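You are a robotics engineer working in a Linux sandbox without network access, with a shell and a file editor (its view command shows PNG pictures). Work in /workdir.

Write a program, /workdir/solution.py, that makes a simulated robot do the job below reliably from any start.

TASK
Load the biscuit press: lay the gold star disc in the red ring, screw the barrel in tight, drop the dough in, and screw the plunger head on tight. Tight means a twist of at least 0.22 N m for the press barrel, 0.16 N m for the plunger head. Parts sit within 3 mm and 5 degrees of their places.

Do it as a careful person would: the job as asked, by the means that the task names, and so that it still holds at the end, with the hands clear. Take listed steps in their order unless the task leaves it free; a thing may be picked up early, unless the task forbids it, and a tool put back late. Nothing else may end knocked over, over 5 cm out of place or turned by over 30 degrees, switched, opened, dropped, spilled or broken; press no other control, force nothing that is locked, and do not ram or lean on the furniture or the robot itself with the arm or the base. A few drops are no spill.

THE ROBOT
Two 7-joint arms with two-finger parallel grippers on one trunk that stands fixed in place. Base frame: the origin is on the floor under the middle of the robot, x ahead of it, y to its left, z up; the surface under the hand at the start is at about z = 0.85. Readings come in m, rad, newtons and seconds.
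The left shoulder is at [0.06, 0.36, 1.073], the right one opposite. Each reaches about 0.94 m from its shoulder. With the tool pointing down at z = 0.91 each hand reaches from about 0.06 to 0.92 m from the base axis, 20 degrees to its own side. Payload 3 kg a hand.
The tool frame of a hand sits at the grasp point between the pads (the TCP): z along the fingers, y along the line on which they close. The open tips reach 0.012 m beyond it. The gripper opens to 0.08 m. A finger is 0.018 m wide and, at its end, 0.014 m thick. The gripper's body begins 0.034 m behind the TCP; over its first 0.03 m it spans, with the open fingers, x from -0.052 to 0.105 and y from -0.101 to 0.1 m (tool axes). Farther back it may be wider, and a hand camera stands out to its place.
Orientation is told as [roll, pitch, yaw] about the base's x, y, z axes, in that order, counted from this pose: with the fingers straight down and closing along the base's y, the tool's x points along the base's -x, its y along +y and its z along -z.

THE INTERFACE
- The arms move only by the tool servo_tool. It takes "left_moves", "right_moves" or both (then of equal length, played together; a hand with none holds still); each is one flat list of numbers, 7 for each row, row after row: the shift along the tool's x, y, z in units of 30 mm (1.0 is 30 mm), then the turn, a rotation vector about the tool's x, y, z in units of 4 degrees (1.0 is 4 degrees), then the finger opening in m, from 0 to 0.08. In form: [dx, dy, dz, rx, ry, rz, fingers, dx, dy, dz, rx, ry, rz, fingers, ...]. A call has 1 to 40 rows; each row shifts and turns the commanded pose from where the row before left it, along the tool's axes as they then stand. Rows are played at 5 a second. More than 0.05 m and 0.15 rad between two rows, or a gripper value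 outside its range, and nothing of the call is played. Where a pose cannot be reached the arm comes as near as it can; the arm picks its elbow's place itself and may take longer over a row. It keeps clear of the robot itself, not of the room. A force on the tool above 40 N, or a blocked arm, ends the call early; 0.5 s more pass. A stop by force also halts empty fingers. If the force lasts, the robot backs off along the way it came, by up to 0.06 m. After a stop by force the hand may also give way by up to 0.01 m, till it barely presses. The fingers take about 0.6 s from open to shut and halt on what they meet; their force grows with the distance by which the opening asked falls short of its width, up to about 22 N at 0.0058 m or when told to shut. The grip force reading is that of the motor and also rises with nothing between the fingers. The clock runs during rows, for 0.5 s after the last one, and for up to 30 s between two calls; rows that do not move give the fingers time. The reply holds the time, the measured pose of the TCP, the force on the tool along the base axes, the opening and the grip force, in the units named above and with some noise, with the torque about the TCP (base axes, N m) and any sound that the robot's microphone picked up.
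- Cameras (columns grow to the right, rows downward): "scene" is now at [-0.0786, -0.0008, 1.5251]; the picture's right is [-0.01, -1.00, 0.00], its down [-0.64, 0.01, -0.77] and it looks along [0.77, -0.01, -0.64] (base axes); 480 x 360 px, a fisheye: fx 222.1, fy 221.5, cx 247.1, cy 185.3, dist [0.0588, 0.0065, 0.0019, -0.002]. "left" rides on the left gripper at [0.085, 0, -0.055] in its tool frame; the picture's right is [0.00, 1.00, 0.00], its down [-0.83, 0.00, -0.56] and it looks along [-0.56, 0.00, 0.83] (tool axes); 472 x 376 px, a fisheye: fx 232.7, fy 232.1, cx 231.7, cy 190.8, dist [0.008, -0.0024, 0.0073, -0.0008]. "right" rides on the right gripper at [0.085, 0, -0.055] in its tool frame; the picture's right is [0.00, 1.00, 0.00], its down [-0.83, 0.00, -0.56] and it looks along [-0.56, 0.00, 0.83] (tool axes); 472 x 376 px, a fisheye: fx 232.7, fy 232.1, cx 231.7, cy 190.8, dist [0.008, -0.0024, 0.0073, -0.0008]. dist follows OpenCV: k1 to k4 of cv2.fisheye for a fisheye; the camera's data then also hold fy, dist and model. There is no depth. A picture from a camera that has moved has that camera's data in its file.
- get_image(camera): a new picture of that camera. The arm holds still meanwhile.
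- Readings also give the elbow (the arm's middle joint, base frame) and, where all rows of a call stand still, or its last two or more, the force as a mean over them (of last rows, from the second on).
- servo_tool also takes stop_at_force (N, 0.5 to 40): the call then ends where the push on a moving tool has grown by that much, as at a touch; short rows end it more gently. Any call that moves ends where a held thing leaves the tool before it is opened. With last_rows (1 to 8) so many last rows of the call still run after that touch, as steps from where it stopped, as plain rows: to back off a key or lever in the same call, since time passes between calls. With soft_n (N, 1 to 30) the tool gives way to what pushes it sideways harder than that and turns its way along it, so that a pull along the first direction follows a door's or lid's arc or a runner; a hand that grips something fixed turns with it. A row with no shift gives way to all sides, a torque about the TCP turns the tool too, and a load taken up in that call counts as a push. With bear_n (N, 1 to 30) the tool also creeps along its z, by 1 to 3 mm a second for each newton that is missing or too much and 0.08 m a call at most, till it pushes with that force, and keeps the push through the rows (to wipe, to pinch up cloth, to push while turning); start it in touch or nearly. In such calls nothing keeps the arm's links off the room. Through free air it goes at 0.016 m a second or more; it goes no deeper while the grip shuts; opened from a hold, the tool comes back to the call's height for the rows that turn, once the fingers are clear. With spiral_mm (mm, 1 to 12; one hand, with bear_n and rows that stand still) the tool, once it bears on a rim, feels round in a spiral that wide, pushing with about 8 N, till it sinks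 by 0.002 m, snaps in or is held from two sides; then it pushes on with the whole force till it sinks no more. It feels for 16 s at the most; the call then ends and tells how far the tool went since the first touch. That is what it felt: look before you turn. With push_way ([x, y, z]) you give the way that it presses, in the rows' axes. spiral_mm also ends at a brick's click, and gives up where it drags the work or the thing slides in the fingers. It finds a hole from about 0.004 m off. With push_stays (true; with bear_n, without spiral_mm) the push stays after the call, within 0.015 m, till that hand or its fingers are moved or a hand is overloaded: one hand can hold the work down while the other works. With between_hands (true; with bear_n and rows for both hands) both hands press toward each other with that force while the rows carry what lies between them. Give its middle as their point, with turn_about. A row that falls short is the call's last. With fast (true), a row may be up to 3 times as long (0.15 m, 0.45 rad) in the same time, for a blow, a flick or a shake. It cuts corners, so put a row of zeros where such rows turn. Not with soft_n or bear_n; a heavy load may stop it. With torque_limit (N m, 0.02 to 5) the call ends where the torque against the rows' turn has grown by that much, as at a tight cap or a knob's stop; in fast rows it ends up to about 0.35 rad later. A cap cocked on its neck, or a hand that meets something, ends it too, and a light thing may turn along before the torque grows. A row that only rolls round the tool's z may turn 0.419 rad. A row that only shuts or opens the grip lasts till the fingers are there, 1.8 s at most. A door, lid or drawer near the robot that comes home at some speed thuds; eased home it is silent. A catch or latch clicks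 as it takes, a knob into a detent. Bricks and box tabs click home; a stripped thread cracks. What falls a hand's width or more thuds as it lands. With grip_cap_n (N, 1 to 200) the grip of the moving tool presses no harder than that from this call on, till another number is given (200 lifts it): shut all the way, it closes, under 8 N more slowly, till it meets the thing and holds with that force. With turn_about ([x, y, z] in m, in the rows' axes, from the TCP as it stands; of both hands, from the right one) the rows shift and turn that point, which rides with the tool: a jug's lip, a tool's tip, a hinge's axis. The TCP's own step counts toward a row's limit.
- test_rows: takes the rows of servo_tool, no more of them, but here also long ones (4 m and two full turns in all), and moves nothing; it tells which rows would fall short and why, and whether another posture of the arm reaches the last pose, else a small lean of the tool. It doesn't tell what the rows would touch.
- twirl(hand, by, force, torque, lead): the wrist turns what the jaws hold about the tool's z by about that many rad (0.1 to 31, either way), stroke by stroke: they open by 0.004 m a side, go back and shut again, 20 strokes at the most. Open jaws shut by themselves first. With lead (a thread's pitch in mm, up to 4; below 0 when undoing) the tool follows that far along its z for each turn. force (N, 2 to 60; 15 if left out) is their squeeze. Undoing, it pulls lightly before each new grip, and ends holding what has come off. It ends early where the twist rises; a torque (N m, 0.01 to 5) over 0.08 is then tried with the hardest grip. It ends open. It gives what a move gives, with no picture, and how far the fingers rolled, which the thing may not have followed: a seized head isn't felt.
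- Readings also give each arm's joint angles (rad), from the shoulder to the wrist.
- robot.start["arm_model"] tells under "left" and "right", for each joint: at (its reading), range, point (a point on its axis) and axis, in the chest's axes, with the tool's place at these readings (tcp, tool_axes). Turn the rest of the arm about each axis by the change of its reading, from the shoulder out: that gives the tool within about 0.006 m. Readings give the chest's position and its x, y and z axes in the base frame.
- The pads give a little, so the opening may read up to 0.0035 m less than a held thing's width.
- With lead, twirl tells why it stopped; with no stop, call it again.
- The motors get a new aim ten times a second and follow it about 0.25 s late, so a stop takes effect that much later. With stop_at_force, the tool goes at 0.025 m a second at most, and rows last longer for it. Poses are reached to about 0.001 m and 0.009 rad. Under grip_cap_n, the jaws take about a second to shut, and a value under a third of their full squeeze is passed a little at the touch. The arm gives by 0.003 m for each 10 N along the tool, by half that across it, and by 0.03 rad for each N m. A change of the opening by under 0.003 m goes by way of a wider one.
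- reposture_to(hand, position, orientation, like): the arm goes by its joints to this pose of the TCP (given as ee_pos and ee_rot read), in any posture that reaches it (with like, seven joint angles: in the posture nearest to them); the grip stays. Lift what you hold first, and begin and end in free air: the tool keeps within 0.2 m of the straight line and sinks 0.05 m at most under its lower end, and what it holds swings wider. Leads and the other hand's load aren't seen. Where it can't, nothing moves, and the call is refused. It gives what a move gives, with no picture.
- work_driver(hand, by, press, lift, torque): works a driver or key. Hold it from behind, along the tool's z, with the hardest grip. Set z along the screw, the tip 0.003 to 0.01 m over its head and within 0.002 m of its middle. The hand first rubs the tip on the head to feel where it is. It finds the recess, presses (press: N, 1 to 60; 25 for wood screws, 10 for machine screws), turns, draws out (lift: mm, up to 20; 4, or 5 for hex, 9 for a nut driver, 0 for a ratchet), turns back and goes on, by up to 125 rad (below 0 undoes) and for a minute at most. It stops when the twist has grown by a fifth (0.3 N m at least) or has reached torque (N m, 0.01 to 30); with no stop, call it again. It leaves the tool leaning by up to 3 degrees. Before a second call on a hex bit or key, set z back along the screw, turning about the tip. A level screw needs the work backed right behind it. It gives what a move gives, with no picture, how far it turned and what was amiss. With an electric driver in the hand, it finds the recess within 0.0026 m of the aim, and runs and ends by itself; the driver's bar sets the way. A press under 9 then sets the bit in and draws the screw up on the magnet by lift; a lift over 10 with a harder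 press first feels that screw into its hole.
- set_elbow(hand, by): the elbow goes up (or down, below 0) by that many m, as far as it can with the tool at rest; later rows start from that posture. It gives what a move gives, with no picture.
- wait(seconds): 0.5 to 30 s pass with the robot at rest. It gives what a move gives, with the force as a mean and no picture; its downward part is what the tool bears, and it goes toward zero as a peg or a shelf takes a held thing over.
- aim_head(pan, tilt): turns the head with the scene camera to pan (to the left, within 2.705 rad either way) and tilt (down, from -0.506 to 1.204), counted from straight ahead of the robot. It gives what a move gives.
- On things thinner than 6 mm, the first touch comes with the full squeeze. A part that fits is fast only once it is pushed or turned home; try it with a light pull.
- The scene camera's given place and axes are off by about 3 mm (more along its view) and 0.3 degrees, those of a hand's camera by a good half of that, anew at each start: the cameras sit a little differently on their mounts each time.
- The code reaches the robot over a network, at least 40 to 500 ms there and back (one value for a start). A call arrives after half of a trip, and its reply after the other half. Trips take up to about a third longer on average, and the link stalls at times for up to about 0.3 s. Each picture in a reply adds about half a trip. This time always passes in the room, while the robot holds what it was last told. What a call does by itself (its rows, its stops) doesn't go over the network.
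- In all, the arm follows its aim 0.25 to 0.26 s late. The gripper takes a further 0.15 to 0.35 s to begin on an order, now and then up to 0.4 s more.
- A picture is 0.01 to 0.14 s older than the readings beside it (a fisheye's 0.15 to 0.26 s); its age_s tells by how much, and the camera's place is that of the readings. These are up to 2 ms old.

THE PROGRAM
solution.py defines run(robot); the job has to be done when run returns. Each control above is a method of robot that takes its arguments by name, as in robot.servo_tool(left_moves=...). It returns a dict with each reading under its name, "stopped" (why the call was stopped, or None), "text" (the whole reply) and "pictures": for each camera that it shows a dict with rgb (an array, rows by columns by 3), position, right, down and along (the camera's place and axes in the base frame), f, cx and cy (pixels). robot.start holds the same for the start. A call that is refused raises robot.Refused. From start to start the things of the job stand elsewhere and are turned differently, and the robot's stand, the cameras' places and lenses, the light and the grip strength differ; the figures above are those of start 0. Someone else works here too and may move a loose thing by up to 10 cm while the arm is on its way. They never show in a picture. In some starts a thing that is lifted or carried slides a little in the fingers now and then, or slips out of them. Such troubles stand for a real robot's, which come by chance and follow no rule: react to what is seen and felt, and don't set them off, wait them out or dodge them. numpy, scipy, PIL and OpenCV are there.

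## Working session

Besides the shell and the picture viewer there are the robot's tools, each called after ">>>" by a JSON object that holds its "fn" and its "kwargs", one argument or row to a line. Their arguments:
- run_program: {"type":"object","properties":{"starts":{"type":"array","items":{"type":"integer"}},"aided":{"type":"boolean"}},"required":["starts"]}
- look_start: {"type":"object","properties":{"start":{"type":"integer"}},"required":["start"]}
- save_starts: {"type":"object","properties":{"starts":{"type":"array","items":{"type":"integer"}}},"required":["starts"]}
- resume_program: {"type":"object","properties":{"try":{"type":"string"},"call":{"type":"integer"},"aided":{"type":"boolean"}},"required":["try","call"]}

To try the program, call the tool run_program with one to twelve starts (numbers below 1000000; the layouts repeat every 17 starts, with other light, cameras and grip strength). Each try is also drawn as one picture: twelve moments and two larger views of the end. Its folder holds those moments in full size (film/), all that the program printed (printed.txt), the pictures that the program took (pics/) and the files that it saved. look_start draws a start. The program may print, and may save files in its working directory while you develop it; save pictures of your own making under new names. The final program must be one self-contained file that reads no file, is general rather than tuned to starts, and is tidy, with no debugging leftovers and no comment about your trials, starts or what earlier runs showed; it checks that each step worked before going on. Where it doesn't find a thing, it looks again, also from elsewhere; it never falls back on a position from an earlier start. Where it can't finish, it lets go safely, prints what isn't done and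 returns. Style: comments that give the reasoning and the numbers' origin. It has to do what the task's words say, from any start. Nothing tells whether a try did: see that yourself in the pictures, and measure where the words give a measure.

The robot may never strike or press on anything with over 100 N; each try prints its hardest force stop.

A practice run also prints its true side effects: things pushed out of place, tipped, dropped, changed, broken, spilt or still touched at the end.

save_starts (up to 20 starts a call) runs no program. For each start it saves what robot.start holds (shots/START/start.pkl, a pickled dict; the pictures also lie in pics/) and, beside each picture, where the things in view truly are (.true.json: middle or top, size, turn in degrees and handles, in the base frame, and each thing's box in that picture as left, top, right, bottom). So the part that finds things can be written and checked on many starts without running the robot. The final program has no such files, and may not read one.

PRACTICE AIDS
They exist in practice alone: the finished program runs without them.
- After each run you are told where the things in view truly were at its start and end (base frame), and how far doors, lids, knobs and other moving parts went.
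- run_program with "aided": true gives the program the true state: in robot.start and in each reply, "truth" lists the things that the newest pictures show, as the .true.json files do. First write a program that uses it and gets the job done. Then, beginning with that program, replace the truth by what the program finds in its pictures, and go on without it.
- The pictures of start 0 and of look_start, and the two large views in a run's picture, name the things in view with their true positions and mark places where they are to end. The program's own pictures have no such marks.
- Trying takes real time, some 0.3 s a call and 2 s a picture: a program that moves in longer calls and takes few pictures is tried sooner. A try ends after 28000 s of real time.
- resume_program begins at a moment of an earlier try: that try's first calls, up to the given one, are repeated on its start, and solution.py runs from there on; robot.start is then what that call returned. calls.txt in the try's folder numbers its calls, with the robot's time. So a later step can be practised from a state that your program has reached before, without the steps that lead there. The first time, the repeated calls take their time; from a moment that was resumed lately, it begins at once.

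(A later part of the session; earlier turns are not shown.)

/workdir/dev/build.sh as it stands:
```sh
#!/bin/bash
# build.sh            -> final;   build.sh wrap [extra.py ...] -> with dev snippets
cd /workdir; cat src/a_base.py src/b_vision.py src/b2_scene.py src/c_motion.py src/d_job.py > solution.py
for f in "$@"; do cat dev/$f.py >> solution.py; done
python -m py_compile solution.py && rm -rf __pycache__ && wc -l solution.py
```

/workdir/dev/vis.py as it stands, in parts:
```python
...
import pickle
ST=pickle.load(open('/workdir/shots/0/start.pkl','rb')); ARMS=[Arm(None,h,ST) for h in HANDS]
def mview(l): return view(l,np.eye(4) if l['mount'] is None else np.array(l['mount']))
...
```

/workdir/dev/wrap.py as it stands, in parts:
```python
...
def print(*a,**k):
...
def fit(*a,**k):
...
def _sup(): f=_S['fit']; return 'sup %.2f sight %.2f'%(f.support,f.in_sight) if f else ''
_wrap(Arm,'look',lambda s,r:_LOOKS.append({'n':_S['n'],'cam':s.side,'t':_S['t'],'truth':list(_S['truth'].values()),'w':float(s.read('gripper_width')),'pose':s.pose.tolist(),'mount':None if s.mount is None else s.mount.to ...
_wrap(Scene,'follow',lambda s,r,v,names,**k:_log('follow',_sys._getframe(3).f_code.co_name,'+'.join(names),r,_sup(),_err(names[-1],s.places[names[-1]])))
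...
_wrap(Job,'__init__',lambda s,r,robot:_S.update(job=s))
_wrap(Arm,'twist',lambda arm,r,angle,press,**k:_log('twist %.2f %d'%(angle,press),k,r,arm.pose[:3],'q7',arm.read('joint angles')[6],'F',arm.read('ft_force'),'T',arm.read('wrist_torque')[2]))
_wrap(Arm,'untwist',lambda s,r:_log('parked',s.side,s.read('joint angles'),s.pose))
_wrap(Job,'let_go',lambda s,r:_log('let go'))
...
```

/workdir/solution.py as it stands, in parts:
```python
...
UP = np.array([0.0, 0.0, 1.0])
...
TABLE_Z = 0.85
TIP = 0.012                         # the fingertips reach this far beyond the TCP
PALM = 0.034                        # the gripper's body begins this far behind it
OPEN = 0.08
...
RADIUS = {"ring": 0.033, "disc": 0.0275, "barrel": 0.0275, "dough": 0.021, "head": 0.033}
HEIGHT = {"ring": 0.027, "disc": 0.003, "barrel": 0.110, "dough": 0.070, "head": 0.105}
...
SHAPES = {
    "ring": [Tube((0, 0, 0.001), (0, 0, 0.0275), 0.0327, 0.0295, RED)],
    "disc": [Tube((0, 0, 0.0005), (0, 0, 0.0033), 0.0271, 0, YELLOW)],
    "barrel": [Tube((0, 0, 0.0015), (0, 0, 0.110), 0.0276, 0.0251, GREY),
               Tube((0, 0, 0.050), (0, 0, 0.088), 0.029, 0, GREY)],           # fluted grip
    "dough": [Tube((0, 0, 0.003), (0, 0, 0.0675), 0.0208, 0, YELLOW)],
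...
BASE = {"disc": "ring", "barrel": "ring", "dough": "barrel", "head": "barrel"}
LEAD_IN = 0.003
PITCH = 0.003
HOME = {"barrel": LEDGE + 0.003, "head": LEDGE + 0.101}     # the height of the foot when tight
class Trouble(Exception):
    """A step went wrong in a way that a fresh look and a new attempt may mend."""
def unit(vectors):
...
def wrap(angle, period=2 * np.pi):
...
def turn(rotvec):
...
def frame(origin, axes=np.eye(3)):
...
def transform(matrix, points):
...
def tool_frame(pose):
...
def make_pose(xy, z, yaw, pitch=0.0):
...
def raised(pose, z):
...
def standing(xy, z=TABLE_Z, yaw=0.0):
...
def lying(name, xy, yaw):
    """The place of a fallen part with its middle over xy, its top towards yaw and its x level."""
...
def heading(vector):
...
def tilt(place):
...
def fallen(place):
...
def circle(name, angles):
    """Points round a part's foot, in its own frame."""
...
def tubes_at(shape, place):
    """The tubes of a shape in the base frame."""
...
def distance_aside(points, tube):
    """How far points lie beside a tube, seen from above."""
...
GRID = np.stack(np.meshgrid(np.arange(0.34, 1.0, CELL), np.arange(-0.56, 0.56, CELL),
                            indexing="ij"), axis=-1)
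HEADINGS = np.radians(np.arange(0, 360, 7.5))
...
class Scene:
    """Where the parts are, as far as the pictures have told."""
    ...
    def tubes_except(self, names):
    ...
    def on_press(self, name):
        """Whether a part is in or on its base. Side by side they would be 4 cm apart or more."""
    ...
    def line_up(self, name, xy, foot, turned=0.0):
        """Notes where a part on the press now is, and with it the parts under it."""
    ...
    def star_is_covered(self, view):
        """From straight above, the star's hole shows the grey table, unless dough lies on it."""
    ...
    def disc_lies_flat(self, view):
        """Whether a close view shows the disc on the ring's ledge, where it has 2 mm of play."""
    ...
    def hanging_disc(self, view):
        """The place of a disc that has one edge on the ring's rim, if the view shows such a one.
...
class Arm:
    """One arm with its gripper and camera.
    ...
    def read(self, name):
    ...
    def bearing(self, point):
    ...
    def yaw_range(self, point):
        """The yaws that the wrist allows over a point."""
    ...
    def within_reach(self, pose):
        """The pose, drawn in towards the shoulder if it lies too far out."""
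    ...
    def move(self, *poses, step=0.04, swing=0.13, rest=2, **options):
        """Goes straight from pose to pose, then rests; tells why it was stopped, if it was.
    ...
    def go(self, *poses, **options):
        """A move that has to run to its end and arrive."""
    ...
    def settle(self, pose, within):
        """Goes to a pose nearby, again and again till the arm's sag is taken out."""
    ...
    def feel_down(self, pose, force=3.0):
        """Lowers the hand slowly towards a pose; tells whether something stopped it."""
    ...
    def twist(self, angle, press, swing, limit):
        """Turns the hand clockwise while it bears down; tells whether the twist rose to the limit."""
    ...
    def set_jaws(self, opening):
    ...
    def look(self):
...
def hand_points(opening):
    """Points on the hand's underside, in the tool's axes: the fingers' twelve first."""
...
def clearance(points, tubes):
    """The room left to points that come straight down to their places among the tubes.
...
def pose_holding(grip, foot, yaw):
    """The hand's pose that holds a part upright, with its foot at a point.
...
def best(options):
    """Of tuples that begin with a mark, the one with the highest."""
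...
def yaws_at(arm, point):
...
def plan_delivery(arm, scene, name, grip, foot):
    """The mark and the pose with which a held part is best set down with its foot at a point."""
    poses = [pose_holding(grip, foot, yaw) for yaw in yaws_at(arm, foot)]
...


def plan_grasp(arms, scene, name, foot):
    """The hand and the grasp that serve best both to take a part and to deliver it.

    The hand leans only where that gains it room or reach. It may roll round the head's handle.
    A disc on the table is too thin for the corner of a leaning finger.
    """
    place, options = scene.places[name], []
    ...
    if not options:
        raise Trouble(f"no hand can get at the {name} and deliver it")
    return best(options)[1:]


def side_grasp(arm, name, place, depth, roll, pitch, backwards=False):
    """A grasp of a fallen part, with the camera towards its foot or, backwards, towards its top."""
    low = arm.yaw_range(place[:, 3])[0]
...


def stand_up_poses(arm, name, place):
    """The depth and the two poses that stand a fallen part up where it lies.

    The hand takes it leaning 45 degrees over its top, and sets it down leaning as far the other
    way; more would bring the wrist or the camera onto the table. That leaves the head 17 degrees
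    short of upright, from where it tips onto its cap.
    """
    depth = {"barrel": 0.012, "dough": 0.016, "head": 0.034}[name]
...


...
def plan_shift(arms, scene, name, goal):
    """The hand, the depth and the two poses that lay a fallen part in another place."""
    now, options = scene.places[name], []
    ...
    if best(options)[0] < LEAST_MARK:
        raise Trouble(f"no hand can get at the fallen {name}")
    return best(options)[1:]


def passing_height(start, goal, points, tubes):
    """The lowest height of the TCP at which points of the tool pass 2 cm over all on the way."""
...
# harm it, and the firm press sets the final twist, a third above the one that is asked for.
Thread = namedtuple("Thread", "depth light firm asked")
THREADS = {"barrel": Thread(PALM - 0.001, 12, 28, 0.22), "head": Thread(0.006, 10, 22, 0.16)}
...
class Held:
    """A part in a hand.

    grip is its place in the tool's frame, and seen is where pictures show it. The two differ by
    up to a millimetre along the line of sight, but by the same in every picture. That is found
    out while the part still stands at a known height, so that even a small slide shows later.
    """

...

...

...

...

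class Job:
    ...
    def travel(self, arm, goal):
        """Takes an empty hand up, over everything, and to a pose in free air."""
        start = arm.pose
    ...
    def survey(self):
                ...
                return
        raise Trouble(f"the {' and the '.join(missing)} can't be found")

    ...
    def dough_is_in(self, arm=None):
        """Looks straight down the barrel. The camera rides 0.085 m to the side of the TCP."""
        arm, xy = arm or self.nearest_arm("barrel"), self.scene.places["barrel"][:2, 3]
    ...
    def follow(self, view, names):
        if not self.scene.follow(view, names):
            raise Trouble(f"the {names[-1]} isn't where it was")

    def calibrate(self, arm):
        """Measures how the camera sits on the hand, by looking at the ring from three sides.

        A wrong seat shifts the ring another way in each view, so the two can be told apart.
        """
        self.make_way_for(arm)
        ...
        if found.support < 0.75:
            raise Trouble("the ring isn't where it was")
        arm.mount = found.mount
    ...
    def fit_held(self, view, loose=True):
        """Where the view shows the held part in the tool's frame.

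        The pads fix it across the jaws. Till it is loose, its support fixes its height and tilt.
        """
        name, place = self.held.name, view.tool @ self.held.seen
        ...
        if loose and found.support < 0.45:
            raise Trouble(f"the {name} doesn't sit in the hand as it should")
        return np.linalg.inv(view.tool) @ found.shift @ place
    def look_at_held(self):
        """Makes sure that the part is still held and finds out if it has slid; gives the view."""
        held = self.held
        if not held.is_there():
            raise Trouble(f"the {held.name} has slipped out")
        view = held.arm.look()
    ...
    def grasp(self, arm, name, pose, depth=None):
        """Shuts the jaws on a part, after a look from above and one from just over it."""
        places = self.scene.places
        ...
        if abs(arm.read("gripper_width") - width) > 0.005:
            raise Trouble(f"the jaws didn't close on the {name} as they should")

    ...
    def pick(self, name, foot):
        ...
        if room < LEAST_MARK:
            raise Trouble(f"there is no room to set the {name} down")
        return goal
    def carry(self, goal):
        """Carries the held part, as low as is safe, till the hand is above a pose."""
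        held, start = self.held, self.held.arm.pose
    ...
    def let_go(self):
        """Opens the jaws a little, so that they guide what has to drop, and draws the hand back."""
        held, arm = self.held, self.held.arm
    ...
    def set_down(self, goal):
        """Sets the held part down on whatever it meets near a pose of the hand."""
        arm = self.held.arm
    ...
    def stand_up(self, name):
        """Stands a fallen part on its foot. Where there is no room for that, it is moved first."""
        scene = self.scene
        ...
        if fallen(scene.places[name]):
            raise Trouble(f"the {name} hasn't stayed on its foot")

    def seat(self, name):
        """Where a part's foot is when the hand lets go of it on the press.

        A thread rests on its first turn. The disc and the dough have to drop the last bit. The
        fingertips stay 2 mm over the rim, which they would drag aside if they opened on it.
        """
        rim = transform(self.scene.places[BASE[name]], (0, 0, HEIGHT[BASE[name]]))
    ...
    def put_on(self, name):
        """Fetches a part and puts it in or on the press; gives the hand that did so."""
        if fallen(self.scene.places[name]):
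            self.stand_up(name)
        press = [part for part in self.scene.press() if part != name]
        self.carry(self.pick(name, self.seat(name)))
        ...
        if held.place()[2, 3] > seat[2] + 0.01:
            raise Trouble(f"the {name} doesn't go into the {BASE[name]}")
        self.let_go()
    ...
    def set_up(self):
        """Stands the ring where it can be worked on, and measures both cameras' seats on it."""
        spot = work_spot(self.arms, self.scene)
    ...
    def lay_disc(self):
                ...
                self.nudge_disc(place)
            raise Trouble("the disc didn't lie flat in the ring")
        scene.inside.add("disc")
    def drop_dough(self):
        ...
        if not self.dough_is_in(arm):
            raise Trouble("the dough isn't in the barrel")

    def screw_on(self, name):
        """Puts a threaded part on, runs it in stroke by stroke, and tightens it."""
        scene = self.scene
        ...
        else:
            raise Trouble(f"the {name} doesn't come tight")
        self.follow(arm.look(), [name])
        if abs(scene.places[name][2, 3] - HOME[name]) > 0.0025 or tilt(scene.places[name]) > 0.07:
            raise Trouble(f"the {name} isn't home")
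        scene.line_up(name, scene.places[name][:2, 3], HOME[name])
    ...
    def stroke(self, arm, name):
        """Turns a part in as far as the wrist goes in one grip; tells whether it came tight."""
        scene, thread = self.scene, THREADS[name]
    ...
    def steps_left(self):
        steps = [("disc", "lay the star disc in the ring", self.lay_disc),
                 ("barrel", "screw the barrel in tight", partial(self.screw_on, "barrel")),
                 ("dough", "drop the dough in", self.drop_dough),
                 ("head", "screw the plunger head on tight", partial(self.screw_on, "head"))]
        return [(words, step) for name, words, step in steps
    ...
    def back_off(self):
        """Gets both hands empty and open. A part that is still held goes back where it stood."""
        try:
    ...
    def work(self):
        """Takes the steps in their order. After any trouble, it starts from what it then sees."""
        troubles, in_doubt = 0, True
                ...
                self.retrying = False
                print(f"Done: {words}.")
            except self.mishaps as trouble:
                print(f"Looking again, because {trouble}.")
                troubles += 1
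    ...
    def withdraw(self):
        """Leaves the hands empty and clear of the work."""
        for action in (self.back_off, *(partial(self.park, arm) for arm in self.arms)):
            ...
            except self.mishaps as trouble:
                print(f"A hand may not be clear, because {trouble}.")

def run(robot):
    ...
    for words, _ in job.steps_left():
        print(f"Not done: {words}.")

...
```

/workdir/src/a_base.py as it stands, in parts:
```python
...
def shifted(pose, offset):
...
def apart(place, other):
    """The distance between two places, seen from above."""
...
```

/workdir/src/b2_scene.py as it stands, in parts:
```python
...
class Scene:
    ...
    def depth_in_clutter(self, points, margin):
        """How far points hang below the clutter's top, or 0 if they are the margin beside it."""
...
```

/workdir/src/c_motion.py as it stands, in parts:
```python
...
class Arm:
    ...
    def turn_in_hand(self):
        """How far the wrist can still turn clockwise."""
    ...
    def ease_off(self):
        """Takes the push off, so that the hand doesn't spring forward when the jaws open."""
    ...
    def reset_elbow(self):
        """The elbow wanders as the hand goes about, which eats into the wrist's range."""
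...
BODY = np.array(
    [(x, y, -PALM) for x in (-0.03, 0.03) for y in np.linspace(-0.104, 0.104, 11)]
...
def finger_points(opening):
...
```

```bash
cd /workdir && cat > src/d_job.py <<'E'


# ---------------------------------------------------------------------------------------------
# Choosing grasps

TRAVEL_Z = 1.03         # the fingertips pass 4 cm over a barrel that stands in the ring
LEAST_MARK = -0.005     # the hand's outline is generous, and every descent feels its way

# How far below a part's top the TCP takes it, and what the jaws then read. The ring and the disc
# are held by the fingers' ends, which have to stay above the table and the disc stand.
DEPTH = {"ring": -0.002, "disc": -0.0015, "barrel": 0.022, "dough": 0.016, "head": 0.006}
WIDTH = {"ring": 0.065, "disc": 0.0535, "barrel": 0.055, "dough": 0.041, "head": 0.013}
ROD_WIDTH = 0.007       # a fallen head is taken by its rod
SPARE = 0.014           # the jaws open only this much wider, to fit in between a part's neighbours


def width_of(name, place):
    return ROD_WIDTH if name == "head" and fallen(place) else WIDTH[name]


def aimed(name, place, pose, depth=None):
    """The pose, moved onto the part, with the palm off its rim and the tips off the table."""
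    pose = pose.copy()
    if name == "head" and not fallen(place):
        pose[5] += wrap(heading(place[:, 0]) - pose[5], np.pi)      # across the handle
    elif tilt(place) > 0.12:
        pose[5] += wrap(heading(place[:, 2]) - pose[5], np.pi)      # across the part's axis
    if depth is None:
        lean = np.arccos(np.clip(-tool_frame(pose)[:, 2] @ place[:, 2], -1, 1))
        depth = min(DEPTH[name], (PALM - 0.006 - RADIUS[name] * np.sin(lean)) / np.cos(lean))
    pose[:3] = transform(place, (0, 0, HEIGHT[name] - depth))
    tips = transform(tool_frame(pose), finger_points(width_of(name, place) + SPARE))
    pose[2] += max(0.0, TABLE_Z + 0.0005 - tips[:, 2].min())
    return pose


def mark(arm, scene, name, pose, high=TRAVEL_Z, meeting=()):
    """How safe it is to come down from the height high to a pose that takes or gives a part.

    The mark is the room round the open hand in m, of which 2 cm are plenty; it falls below 0 where
    the hand doesn't fit or the arm doesn't reach. The parts in meeting are meant to come near.
    """
    low, top = arm.yaw_range(pose)
    if not low <= pose[5] <= top:
        return -1.0
    tool = tool_frame(pose)
    fingers = transform(tool, finger_points(width_of(name, scene.places[name]) + SPARE))
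    body = transform(tool, BODY)
    room = min(clearance(np.vstack([fingers, body]), scene.tubes_except([name, *meeting])),
               2 * (body[:, 2].min() - TABLE_Z))
    # The clutter's shapes aren't known, so hanging low near it costs, but never rules a pose out.
    # The map shows the bowl's foot, and its rim stands out up to 6 cm beyond that.
    risk = (0.006 * scene.depth_in_clutter(fingers, 0.005).sum()
            + 0.4 * scene.depth_in_clutter(body, 0.06).max())
    slack = min(arm.slack(pose), arm.slack(raised(pose, max(high, pose[2]))))
    # Among equals, the least turned wrist wins.
    return (min(room, max(0.02 - risk, 0.0), 0.01 + 2 * slack)
            - 0.0005 * abs(pose[5] - arm.bearing(pose)))


def plan_delivery(arm, scene, name, grip, foot):
    """The mark and the pose with which a held part is best set down with its foot at a point."""
    poses = [pose_holding(grip, foot, yaw) for yaw in arm.yaws_at(foot)]
    return best((mark(arm, scene, name, pose, pose[2] + 0.025, scene.press()), pose)
                for pose in poses)


def plan_grasp(arms, scene, name, foot):
    """The hand and the grasp that serve best both to take a part and to deliver it.

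    The hand leans only where that gains it room or reach. It may roll round the head's handle.
    A disc on the table is too thin for the corner of a leaning finger.
    """
    place, options = scene.places[name], []
    leans = [(0, 0), (0, 0.25), (0, -0.25), (0, 0.5)] + [(0.3, 0), (-0.3, 0)] * (name == "head")
    if name == "disc" and place[2, 3] < TABLE_Z + 0.004:
        leans = leans[:1]
    for arm, lean in product(arms, leans):
        poses = [aimed(name, place, np.r_[0, 0, 0, lean, yaw]) for yaw in arm.yaws_at(place[:, 3])]
        high = max(TRAVEL_Z, poses[0][2] + foot[2] - place[2, 3] + 0.025)
        taking, pose = best((mark(arm, scene, name, pose, high), pose) for pose in poses)
        giving, _ = plan_delivery(arm, scene, name, np.linalg.inv(tool_frame(pose)) @ place, foot)
        if min(taking, giving) >= LEAST_MARK:
            preference = 0.02 * arm.slack(pose) - 0.016 * np.hypot(*lean)
            options.append((min(taking, giving) + preference, arm, pose))
    if not options:
        raise Trouble(f"no hand can get at the {name} and deliver it")
    return best(options)[1:]


def side_grasp(arm, name, place, depth, roll, pitch, backwards=False):
    """A grasp of a fallen part, with the camera towards its foot or, backwards, towards its top."""
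    low = arm.yaw_range(place[:, 3])[0]
    yaw = low + (heading(place[:, 2]) + np.pi * backwards - low) % (2 * np.pi)
    return aimed(name, place, np.r_[0, 0, 0, roll, -pitch if backwards else pitch, yaw], depth)


def stand_up_poses(arm, name, place):
    """The depth and the two poses that stand a fallen part up where it lies.

    The hand takes it leaning 45 degrees over its top, and sets it down leaning as far the other
    way; more would bring the wrist or the camera onto the table. That leaves the head 17 degrees
    short of upright, from where it tips onto its cap.
    """
    depth = {"barrel": 0.012, "dough": 0.016, "head": 0.034}[name]
    taking = side_grasp(arm, name, place, depth, 0, np.pi / 4)
    short = tilt(place) - np.pi / 2
    z = TABLE_Z + (HEIGHT[name] - depth) * np.cos(short) + RADIUS[name] * abs(np.sin(short))
    return depth, taking, make_pose(taking, z, taking[5], -np.pi / 4)


def plan_stand_up(arms, scene, name):
    """The hand that is to stand a fallen part up, and the place where it has to lie for that."""
    now, others, options = scene.places[name], scene.tubes_except([name]), []
    spots = GRID[::20, ::20][scene.free[::20, ::20] > 0.06]
    for arm in arms:
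        ways = product(spots, arm.sign * np.array([0, -np.pi / 2]))
        for place in [now] + [lying(name, xy, arm.bearing(xy) + way) for xy, way in ways]:
            _, taking, giving = stand_up_poses(arm, name, place)
            ends = np.array([place[:3, 3], taking[:3]])
            room = min(distance_aside(ends, tube).min() for tube in others) - 0.05
            effort = 0.01 * (place is not now) + 0.01 * apart(place, now)
            marks = [mark(arm, scene, name, pose) for pose in (taking, giving)]
            options.append((min(room, *marks) - effort, arm, place))
    return best(options)[1:]


def plan_shift(arms, scene, name, goal):
    """The hand, the depth and the two poses that lay a fallen part in another place."""
    now, options = scene.places[name], []
    depths = [0.05] if name == "head" else HEIGHT[name] * np.array([0.5, 0.35, 0.65, 0.2, 0.8])
    leans = ([(roll, 0) for roll in (0, 0.25, -0.25, 0.45, -0.45)]
             + [(0, pitch) for pitch in (0.3, -0.3, 0.6, -0.6)])
    for arm, depth, (roll, pitch), backwards in product(arms, depths, leans, (False, True)):
        poses = [side_grasp(arm, name, place, depth, roll, tilt(place) - np.pi / 2 + pitch,
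                            backwards) for place in (now, goal)]
        marks = [mark(arm, scene, name, pose) for pose in poses]
        options.append((min(marks) - 0.005 * np.hypot(roll, pitch), arm, depth, *poses))
    if best(options)[0] < LEAST_MARK:
        raise Trouble(f"no hand can get at the fallen {name}")
    return best(options)[1:]


def work_spot(arms, scene):
    """The best place for the press to stand, or None if the ring may stay where it is.

    Both hands have to reach the handle of the finished press, which they do within 0.74 m of
    their shoulders. The ring needs bare table under it, and the open fingers need 0.07 m round
    it to turn in.
    """
    room = np.minimum(scene.free - 0.045, 0.02)
    for arm in arms:
        room = np.minimum(room, 0.74 - np.linalg.norm(GRID - arm.shoulder[:2], axis=-1))
    for tube in scene.tubes(set(scene.places) - {"ring", "disc"}):
        room = np.minimum(room, distance_aside(GRID, tube) - 0.07)
    away = np.linalg.norm(GRID - scene.places["ring"][:2, 3], axis=-1)
    if room.flat[away.argmin()] >= min(0.0, room.max() - 0.005):
        return None
    return GRID.reshape(-1, 2)[(room - 0.02 * away).argmax()]


# ---------------------------------------------------------------------------------------------
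# The job

# How each thread is worked. With a friction of 0.35 at its radius of 0.03 m, the table holds the
# ring with 0.0105 N m for each newton that the hand bears down with, and then lets it slip. So the
# light press runs the thread in and cannot harm it, and the firm press sets the final twist, a
# third above the one that is asked for.
Thread = namedtuple("Thread", "depth light firm asked")
THREADS = {"barrel": Thread(PALM - 0.001, 12, 28, 0.22), "head": Thread(0.006, 10, 22, 0.16)}

PATIENCE = 12       # troubles after which the job is given up

# Where a hand looks from, as x and y to its own side: first the two usual places, then others.
LOOKOUTS = [[(0.58, 0.09), (0.58, 0.27)], [(0.48, 0.16), (0.70, 0.20), (0.60, 0.42)]]


class Held:
    """A part in a hand.

    grip is its place in the tool's frame, and seen is where pictures show it. The two differ by
    up to a millimetre along the line of sight, but by the same in every picture. That is found
    out while the part still stands at a known height, so that even a small slide shows later.
    """

    def __init__(self, arm, name, place):
        self.arm, self.name = arm, name
        self.taken_at, self.width = arm.pose, arm.read("gripper_width")
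        self.grip = self.seen = np.linalg.inv(arm.tool) @ place

    def is_there(self):
        return abs(self.arm.read("gripper_width") - self.width) < 0.004

    def place(self):
        return self.arm.tool @ self.grip

    def pose_at(self, foot):
        return pose_holding(self.grip, foot, self.arm.pose[5])


class Job:
    """The four steps, and the moves and checks that they are made of."""

    def __init__(self, robot):
        readings = dict(robot.start)
        self.arms = [Arm(robot, side, readings) for side in ("left", "right")]
        self.mishaps = (Trouble, robot.Refused)
        self.scene = Scene()
        self.held = None
        self.tight = set()
        self.retrying = False   # whether this step has already led to a fresh survey

    # Getting about

    def travel(self, arm, goal):
        """Takes an empty hand up, over everything, and to a pose in free air."""
        start, tubes = arm.pose, self.scene.tubes_except([])
        z = max(TRAVEL_Z, passing_height(start, goal, hand_points(OPEN), tubes))
        if start[2] < z - 0.005:
            arm.go(raised(start, z), rest=0)
        arm.jaws = OPEN
        arm.go(raised(goal, max(z, goal[2])), goal)

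    def park(self, arm):
        if np.linalg.norm((arm.pose - arm.parking)[:3]) > 0.03:
            self.travel(arm, arm.parking)
            arm.reset_elbow()

    def make_way_for(self, arm):
        for other in self.arms:
            if other is not arm:
                self.park(other)

    def nearest_arm(self, name):
        above = make_pose(self.scene.places[name][:, 3], TRAVEL_Z, 0.0)
        return max(self.arms, key=lambda arm: arm.slack(above))

    def hover_over_ring(self, aside=(0, 0, 0)):
        """Brings the hand that has most room 6 cm over the ring's top, or a little aside."""
        point = transform(self.scene.places["ring"], HEIGHT["ring"] * UP) + aside
        poses = [(arm, make_pose(point, point[2] + TIP, yaw))
                 for arm in self.arms for yaw in arm.yaws_at(point)]
        _, arm, pose = best((mark(arm, self.scene, "ring", pose, meeting=["disc"]), arm, pose)
                            for arm, pose in poses)
        self.make_way_for(arm)
        self.travel(arm, shifted(pose, 0.06 * UP))
        return arm

    # Looking

    def survey(self):
        """Finds all parts with both hands' cameras; from more places if one is missing."""
        views = []
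        for lookouts in LOOKOUTS:
            for arm in self.arms:
                self.make_way_for(arm)
                for x, y in lookouts:
                    self.travel(arm, make_pose((x, arm.sign * y), 1.15, 0.0))
                    views.append(arm.look())
            missing = self.scene.survey(views)
            if "dough" in missing and self.scene.on_press("barrel") and self.dough_is_in():
                missing.remove("dough")
            if not missing:
                self.tight &= set(self.scene.press())
                return
        raise Trouble(f"the {' and the '.join(missing)} can't be found")

    def dough_is_in(self, arm=None):
        """Looks straight down the barrel. The camera rides 0.085 m to the side of the TCP."""
        arm, xy = arm or self.nearest_arm("barrel"), self.scene.places["barrel"][:2, 3]
        yaw = arm.bearing(xy) - arm.sign * 2.0      # turned so that it needs no more reach
        beside = xy + 0.085 * np.array([np.cos(yaw), np.sin(yaw)])
        self.make_way_for(arm)
        self.travel(arm, make_pose(beside, TRAVEL_Z, yaw))
        view = arm.look()
        self.follow(view, self.scene.press())
        if self.scene.star_is_covered(view):
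            self.scene.inside.add("dough")
        return "dough" in self.scene.inside

    def follow(self, view, names):
        if not self.scene.follow(view, names):
            raise Trouble(f"the {names[-1]} isn't where it was")

    def calibrate(self, arm):
        """Measures how the camera sits on the hand, by looking at the ring from three sides.

        A wrong seat shifts the ring another way in each view, so the two can be told apart.
        """
        self.make_way_for(arm)
        scene, views = self.scene, []
        place = scene.places["ring"]
        for yaw in arm.bearing(place[:, 3]) + arm.sign * np.array([1.5, -0.6, -2.7]):
            self.travel(arm, arm.within_reach(make_pose(place[:2, 3], TRAVEL_Z, yaw)))
            views.append(arm.look())
        found = fit(views, scene.tubes(["ring"]), scene.tubes_except(["ring"]), place,
                    spread=[0.01, 0.01, 0, 0, 0, 0],
                    mount_spread=[0.002, 0.002, 0.003, 0.003, 0.003, 0.003])
        if found.support < 0.75:
            raise Trouble("the ring isn't where it was")
        arm.mount = found.mount
        scene.places["ring"] = found.shift @ place

    def fit_held(self, view, loose=True):
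        """Where the view shows the held part in the tool's frame.

        The pads fix it across the jaws. Till it is loose, its support fixes its height and tilt.
        """
        name, place = self.held.name, view.tool @ self.held.seen
        spread = [0.004, 0.001, 0.005 * loose, 0.04 * loose, 0.06 * loose, 0.03 * (name == "head")]
        found = fit([view], tubes_at(SHAPES[name], place), self.scene.tubes_except([name]),
                    view.tool, spread)
        if loose and found.support < 0.45:
            raise Trouble(f"the {name} doesn't sit in the hand as it should")
        return np.linalg.inv(view.tool) @ found.shift @ place

    def look_at_held(self):
        """Makes sure that the part is still held and finds out if it has slid; gives the view."""
        held = self.held
        if not held.is_there():
            raise Trouble(f"the {held.name} has slipped out")
        view = held.arm.look()
        seen = self.fit_held(view)
        held.grip, held.seen = seen @ np.linalg.inv(held.seen) @ held.grip, seen
        self.scene.places[held.name] = held.place()
        return view

    # Taking and setting down

    def grasp(self, arm, name, pose, depth=None):
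        """Shuts the jaws on a part, after a look from above and one from just over it."""
        places = self.scene.places
        near = max(map(top_of, self.scene.tubes([name]))) + TIP + 0.018
        self.make_way_for(arm)
        self.travel(arm, raised(aimed(name, places[name], pose, depth), max(near, TRAVEL_Z)))
        view = arm.look()
        # A neighbour that has been moved may be in the way now.
        gone = [] if self.retrying else self.scene.gone(view)
        if gone:
            raise Trouble(f"the {gone[0]} isn't where it was")
        self.follow(view, [name])
        width = width_of(name, places[name])
        arm.set_jaws(width + SPARE)
        if near < TRAVEL_Z - 0.03:
            arm.go(raised(aimed(name, places[name], arm.pose, depth), near))
            self.follow(arm.look(), [name])
        pose = aimed(name, places[name], np.r_[pose[:5], arm.pose[5]], depth)
        arm.settle(raised(pose, near), 0.002)
        if not arm.feel_down(pose, force=5.0):
            arm.settle(pose, 0.001)
        if arm.pose[2] > pose[2] + 0.004:
            raise Trouble(f"the hand met something on its way down to the {name}")
        arm.set_jaws(0.0)
        if abs(arm.read("gripper_width") - width) > 0.005:
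            raise Trouble(f"the jaws didn't close on the {name} as they should")

    def take(self, arm, name, pose, depth=None):
        if arm.mount is None:
            self.calibrate(arm)
        self.grasp(arm, name, pose, depth)
        self.held = Held(arm, name, self.scene.places[name])

    def pick(self, name, foot):
        """Takes a part that is to go with its foot to a point; gives the pose for that."""
        arm, pose = plan_grasp(self.arms, self.scene, name, foot)
        self.take(arm, name, pose)
        held, view = self.held, arm.look()
        held.grip, held.seen = self.fit_held(view, loose=False), self.fit_held(view)
        room, goal = plan_delivery(arm, self.scene, name, held.grip, foot)
        if room < LEAST_MARK:
            raise Trouble(f"there is no room to set the {name} down")
        return goal

    def carry(self, goal):
        """Carries the held part, as low as is safe, till the hand is above a pose."""
        held, start = self.held, self.held.arm.pose
        rim = transform(held.grip, circle(held.name, HEADINGS[::4]))
        points = np.vstack([hand_points(held.width), rim])
        z = max(passing_height(start, goal, points, self.scene.tubes_except([held.name])),
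                goal[2] + 0.02)
        held.arm.go(raised(start, max(z, start[2])), raised(goal, z), step=0.025, swing=0.1)

    def let_go(self):
        """Opens the jaws a little, so that they guide what has to drop, and draws the hand back."""
        held, arm = self.held, self.held.arm
        self.scene.places[held.name] = held.place()
        self.held = None
        arm.set_jaws(held.width + SPARE)
        arm.go(shifted(arm.pose, -0.05 * arm.tool[:3, 2]))

    def set_down(self, goal):
        """Sets the held part down on whatever it meets near a pose of the hand."""
        arm = self.held.arm
        self.carry(goal)
        arm.go(shifted(goal, 0.015 * UP), step=0.025)
        arm.feel_down(shifted(goal, -0.015 * UP))
        self.let_go()

    def stand_up(self, name):
        """Stands a fallen part on its foot. Where there is no room for that, it is moved first."""
        scene = self.scene
        arm, place = plan_stand_up(self.arms, scene, name)
        if place is not scene.places[name]:
            carrier, depth, taking, giving = plan_shift(self.arms, scene, name, place)
            self.take(carrier, name, taking, depth)
            self.set_down(giving)
        depth, taking, giving = stand_up_poses(arm, name, scene.places[name])
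        self.take(arm, name, taking, depth)
        self.set_down(giving)
        self.survey()
        if name in scene.places and fallen(scene.places[name]):
            raise Trouble(f"the {name} hasn't stayed on its foot")

    def seat(self, name):
        """Where a part's foot is when the hand lets go of it on the press.

        A thread rests on its first turn. The disc and the dough have to drop the last bit. The
        fingertips stay 2 mm over the rim, which they would drag aside if they opened on it.
        """
        rim = transform(self.scene.places[BASE[name]], HEIGHT[BASE[name]] * UP)
        if name in THREADS:
            return rim - LEAD_IN * UP
        tips = HEIGHT[name] - DEPTH[name] - TIP
        if self.held:
            tips = transform(np.linalg.inv(self.held.grip), finger_points(WIDTH[name]))[:, 2].min()
        return rim + (0.002 - tips) * UP

    def put_on(self, name):
        """Fetches a part and puts it in or on the press; gives the hand that did so.

        The part and the press are aligned in one picture, so the camera's errors mostly cancel.
        """
        if fallen(self.scene.places[name]):
            self.stand_up(name)
        press = [part for part in self.scene.press() if part != name]
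        self.carry(self.pick(name, self.seat(name)))
        held, arm, threaded = self.held, self.held.arm, name in THREADS
        hover = (0.005 + LEAD_IN * threaded) * UP
        self.follow(self.look_at_held(), press)
        arm.go(held.pose_at(self.seat(name) + hover), step=0.015)
        self.follow(self.look_at_held(), press)
        seat = self.seat(name)
        arm.settle(held.pose_at(seat + hover), 0.0005)
        arm.feel_down(held.pose_at(seat - 0.008 * threaded * UP))
        if held.place()[2, 3] > seat[2] + 0.01:
            raise Trouble(f"the {name} doesn't go into the {BASE[name]}")
        self.let_go()
        return arm

    # The steps

    def set_up(self):
        """Stands the ring where it can be worked on, and measures both cameras' seats on it."""
        spot = work_spot(self.arms, self.scene)
        if spot is None and all(arm.mount is not None for arm in self.arms):
            return
        if spot is not None:
            goal = self.pick("ring", np.r_[spot, TABLE_Z])
            arm = self.held.arm
            self.set_down(goal)
            self.scene.places["ring"] = standing(self.scene.places["ring"][:2, 3])
            self.follow(arm.look(), ["ring"])
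        for arm in self.arms:
            if arm.mount is None:
                self.calibrate(arm)
        self.survey()

    def nudge_disc(self, place):
        """Presses a disc that hangs on the rim level by its high edge, and slides it in."""
        uphill = np.r_[-unit(place[:2, 2]), 0]
        arm = self.hover_over_ring(RADIUS["ring"] * uphill)
        above = arm.pose
        arm.set_jaws(0.0)
        arm.feel_down(raised(above, TABLE_Z + HEIGHT["ring"] + TIP))
        arm.move(rest=8, bear_n=8)
        arm.move(shifted(arm.pose, -0.01 * uphill), step=0.002, bear_n=4)
        arm.go(above)

    def lay_disc(self):
        scene = self.scene
        if scene.on_press("disc"):
            view = self.hover_over_ring().look()
        else:
            self.set_up()
            view = self.put_on("disc").look()
        del scene.places["disc"]
        self.follow(view, ["ring"])
        if not scene.disc_lies_flat(view):
            place = scene.hanging_disc(view)
            if place is not None:
                self.nudge_disc(place)
            raise Trouble("the disc didn't lie flat in the ring")
        scene.inside.add("disc")

    def drop_dough(self):
        arm = self.put_on("dough")
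        del self.scene.places["dough"]
        if not self.dough_is_in(arm):
            raise Trouble("the dough isn't in the barrel")

    def screw_on(self, name):
        """Puts a threaded part on, runs it in stroke by stroke, and tightens it."""
        scene = self.scene
        if not scene.on_press(name):
            self.put_on(name)
        arm = self.nearest_arm(name)
        for count in range(1, 16):
            if self.stroke(arm, name):
                break
            # Three strokes sink a part by 4 mm or more, unless it sits on the rim.
            if count % 3 == 0 and scene.places[name][2, 3] > self.seat(name)[2] - 0.002:
                self.put_on(name)
        else:
            raise Trouble(f"the {name} doesn't come tight")
        self.follow(arm.look(), [name])
        place = scene.places[name]
        if abs(place[2, 3] - HOME[name]) > 0.0025 or tilt(place) > 0.07:
            raise Trouble(f"the {name} isn't home")
        scene.line_up(name, place[:2, 3], HOME[name])
        self.tight.add(name)

    def stroke(self, arm, name):
        """Turns a part in as far as the wrist goes in one grip; tells whether it came tight."""
        scene, thread = self.scene, THREADS[name]
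        # The head's handle has its say in the yaw, by up to a quarter turn either way.
        yaw = arm.yaw_range(scene.places[name][:, 3])[1] - np.pi / 2 * (name == "head")
        self.grasp(arm, name, make_pose((0, 0), 0, yaw), thread.depth)
        yaw, foot, tight = arm.pose[5], scene.places[name][2, 3], False
        if foot > HOME[name] + 0.0018:
            # Briskly, but not into the last millimetre: a ring that slips fast judders.
            to_go = 2 * np.pi * (foot - HOME[name] - 0.001) / PITCH
            arm.twist(min(arm.turn_in_hand(), to_go), thread.light, swing=0.14, limit=0.12)
        else:
            # One stop by twist could come from a jolt, so three in a row are asked for.
            for angle in (arm.turn_in_hand() - 0.8, 0.4, 0.4):
                # The press comes on by steps, as the pads may slide down till the palm bears.
                for press in range(thread.firm - 12, thread.firm + 1, 6):
                    arm.move(rest=2, bear_n=press)
                tight = arm.twist(angle, thread.firm, swing=0.07, limit=1.35 * thread.asked)
                if not tight:
                    break
        turned = yaw - arm.pose[5]
        arm.ease_off()
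        arm.set_jaws(WIDTH[name] + SPARE)
        sunk = PITCH * turned / (2 * np.pi)
        scene.line_up(name, arm.pose[:2], max(HOME[name], foot - sunk), -turned)
        arm.go(raised(arm.pose, foot + HEIGHT[name] + TIP + 0.02))
        return tight

    def steps_left(self):
        steps = [("disc", "lay the star disc in the ring", self.lay_disc),
                 ("barrel", "screw the barrel in tight", partial(self.screw_on, "barrel")),
                 ("dough", "drop the dough in", self.drop_dough),
                 ("head", "screw the plunger head on tight", partial(self.screw_on, "head"))]
        return [(words, step) for name, words, step in steps
                if name not in self.scene.inside | self.tight]

    # Mending

    def back_off(self):
        """Gets both hands empty and open. A part that is still held goes back where it stood."""
        try:
            if self.held and self.held.is_there():
                self.set_down(self.held.taken_at)
        except self.mishaps:
            if self.held:
                arm = self.held.arm
                arm.feel_down(raised(arm.pose, TABLE_Z + TIP))
        self.held = None
        for arm in self.arms:
            if arm.read("ft_force")[2] > 4:
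                arm.ease_off()
            if arm.jaws == 0:
                arm.set_jaws(arm.read("gripper_width") + SPARE)

    def work(self):
        """Takes the steps in their order. After any trouble, it starts from what it then sees."""
        troubles, in_doubt = 0, True
        while self.steps_left() and troubles < PATIENCE:
            try:
                if in_doubt:
                    self.back_off()
                    self.survey()
                    in_doubt = False
                    continue
                words, step = self.steps_left()[0]
                step()
                self.retrying = False
                print(f"Done: {words}.")
            except self.mishaps as trouble:
                print(f"Looking again, because {trouble}.")
                troubles += 1
                in_doubt = self.retrying = True

    def withdraw(self):
        """Leaves the hands empty and clear of the work."""
        for action in (self.back_off, *(partial(self.park, arm) for arm in self.arms)):
            try:
                action()
            except self.mishaps as trouble:
                print(f"A hand may not be clear, because {trouble}.")


def run(robot):
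    job = Job(robot)
    job.work()
    job.withdraw()
    for words, _ in job.steps_left():
        print(f"Not done: {words}.")
E
sed -i "s/'untwist'/'reset_elbow'/" dev/wrap.py; sed -i "s/for h in HANDS/for h in ('left','right')/" dev/vis.py dev/t_plan.py
dev/build.sh && awk 'length>100{print FILENAME": "FNR": "length}' solution.py; python -m pyflakes solution.py 2>&1 | head; cd dev; (python t_plan.py 0 16 2>&1 | cut -c1-170) 
```

```text
1539 solution.py
python3.13: No module named pyflakes
t3 [] err 3.3 11s 3s None disc l  | barrel r  | dough r  | head l [ 0.   -0.25] ['head 0.80', 'barrel 0.55', 'ring 0.72', 'disc 0.97', 'dough 0.73']
t4 [] err 3.9 12s 6s [0.54 0.04] ring r  | disc l  | barrel l  | dough r [ 0.   -0.25] | head r  ['head 0.65', 'barrel 0.62', 'ring 0.59', 'disc 0.97', 'dough 0.67']
t5 [] err 5.4 13s 5s None disc l  | barrel r  | dough l  | head r  ['head 0.82', 'barrel 0.59', 'ring 0.73', 'disc 0.95', 'dough 0.83']
t6 [] err 3.2 35s 5s None disc l  | barrel r  | dough r  | head r  ['head 0.74', 'barrel 0.46', 'barrel~ 0.20', 'ring 0.73', 'disc 0.97', 'dough 0.78']
t7 [] err 4.1 12s 4s [ 0.64 -0.09] ring r [0.   0.25] | disc l  | barrel l  | dough l [0.  0.5] | head r [ 0.   -0.25] ['head 0.81', 'barrel 0.59', 'ring 0.77', 'disc 0.9
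t8 [] err 1.3 24s 5s [ 0.5  -0.17] ring r  | disc l  | barrel l  | dough l  | head r  ['head 0.62', 'barrel 0.49', 'barrel~ 0.21', 'ring 0.69', 'disc 0.85', 'dough 0.54']
10 [] err 1.7 11s 4s None disc l  | barrel r  | dough l  | head r  ['head 0.77', 'barrel 0.65', 'ring 0.81', 'disc 0.98', 'dough 0.79']
11 [] err 2.9 41s 7s [ 0.54 -0.2 ] ring r  | disc l  | barrel l  | dough l  | head r  ['head 0.61', 'barrel 0.42', 'barrel~ 0.17', 'ring 0.60', 'disc 0.87', 'dough 0.62']
12 [] err 1.6 15s 5s None disc l  | barrel r  | dough l  | head r  ['head 0.79', 'barrel 0.60', 'ring 0.85', 'disc 0.99', 'dough 0.78']
13 [] err 4.8 12s 4s [ 0.55 -0.16] ring r  | disc l  | barrel l  | dough r  | head l  ['head 0.77', 'barrel 0.53', 'ring 0.74', 'disc 0.98', 'dough 0.74']
14 [] err 4.0 11s 6s [0.58 0.16] ring r  | disc l  | barrel l  | dough r [ 0.   -0.25] | head r  ['head 0.61', 'barrel 0.51', 'ring 0.66', 'disc 0.83', 'dough 0.52']
15 [] err 1.9 12s 6s [0.6  0.13] ring l  | disc l  | barrel l  | dough r  | head r  ['head 0.78', 'barrel 0.67', 'ring 0.80', 'disc 0.97', 'dough 0.71']
16 [] err 6.5 23s 4s [ 0.59 -0.15] ring l  | disc l  | barrel l  | dough l  | head r [0.3 0. ] ['head 0.66', 'barrel 0.48', 'barrel~ 0.21', 'ring 0.63', 'disc 0.63', 'dou
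19 [] err 2.1 11s 3s None disc l  | barrel r  | dough r  | head r [ 0.   -0.25] ['head 0.62', 'barrel 0.53', 'ring 0.78', 'disc 0.93', 'dough 0.70']
t2 [] err 2.3 9s 3s None disc l  | barrel r  | dough r  | head r [ 0.   -0.25] ['head 0.63', 'barrel 0.63', 'ring 0.80', 'disc 0.97', 'dough 0.71']
t9 [] err 3.3 9s 2s None disc l  | barrel r  | dough r  | head r  ['head 0.65', 'barrel 0.74', 'ring 0.69', 'disc 0.91', 'dough 0.67']
```

```bash
cd /workdir && dev/build.sh && cp solution.py /tmp/final_v1.py
```

```text
1539 solution.py
```

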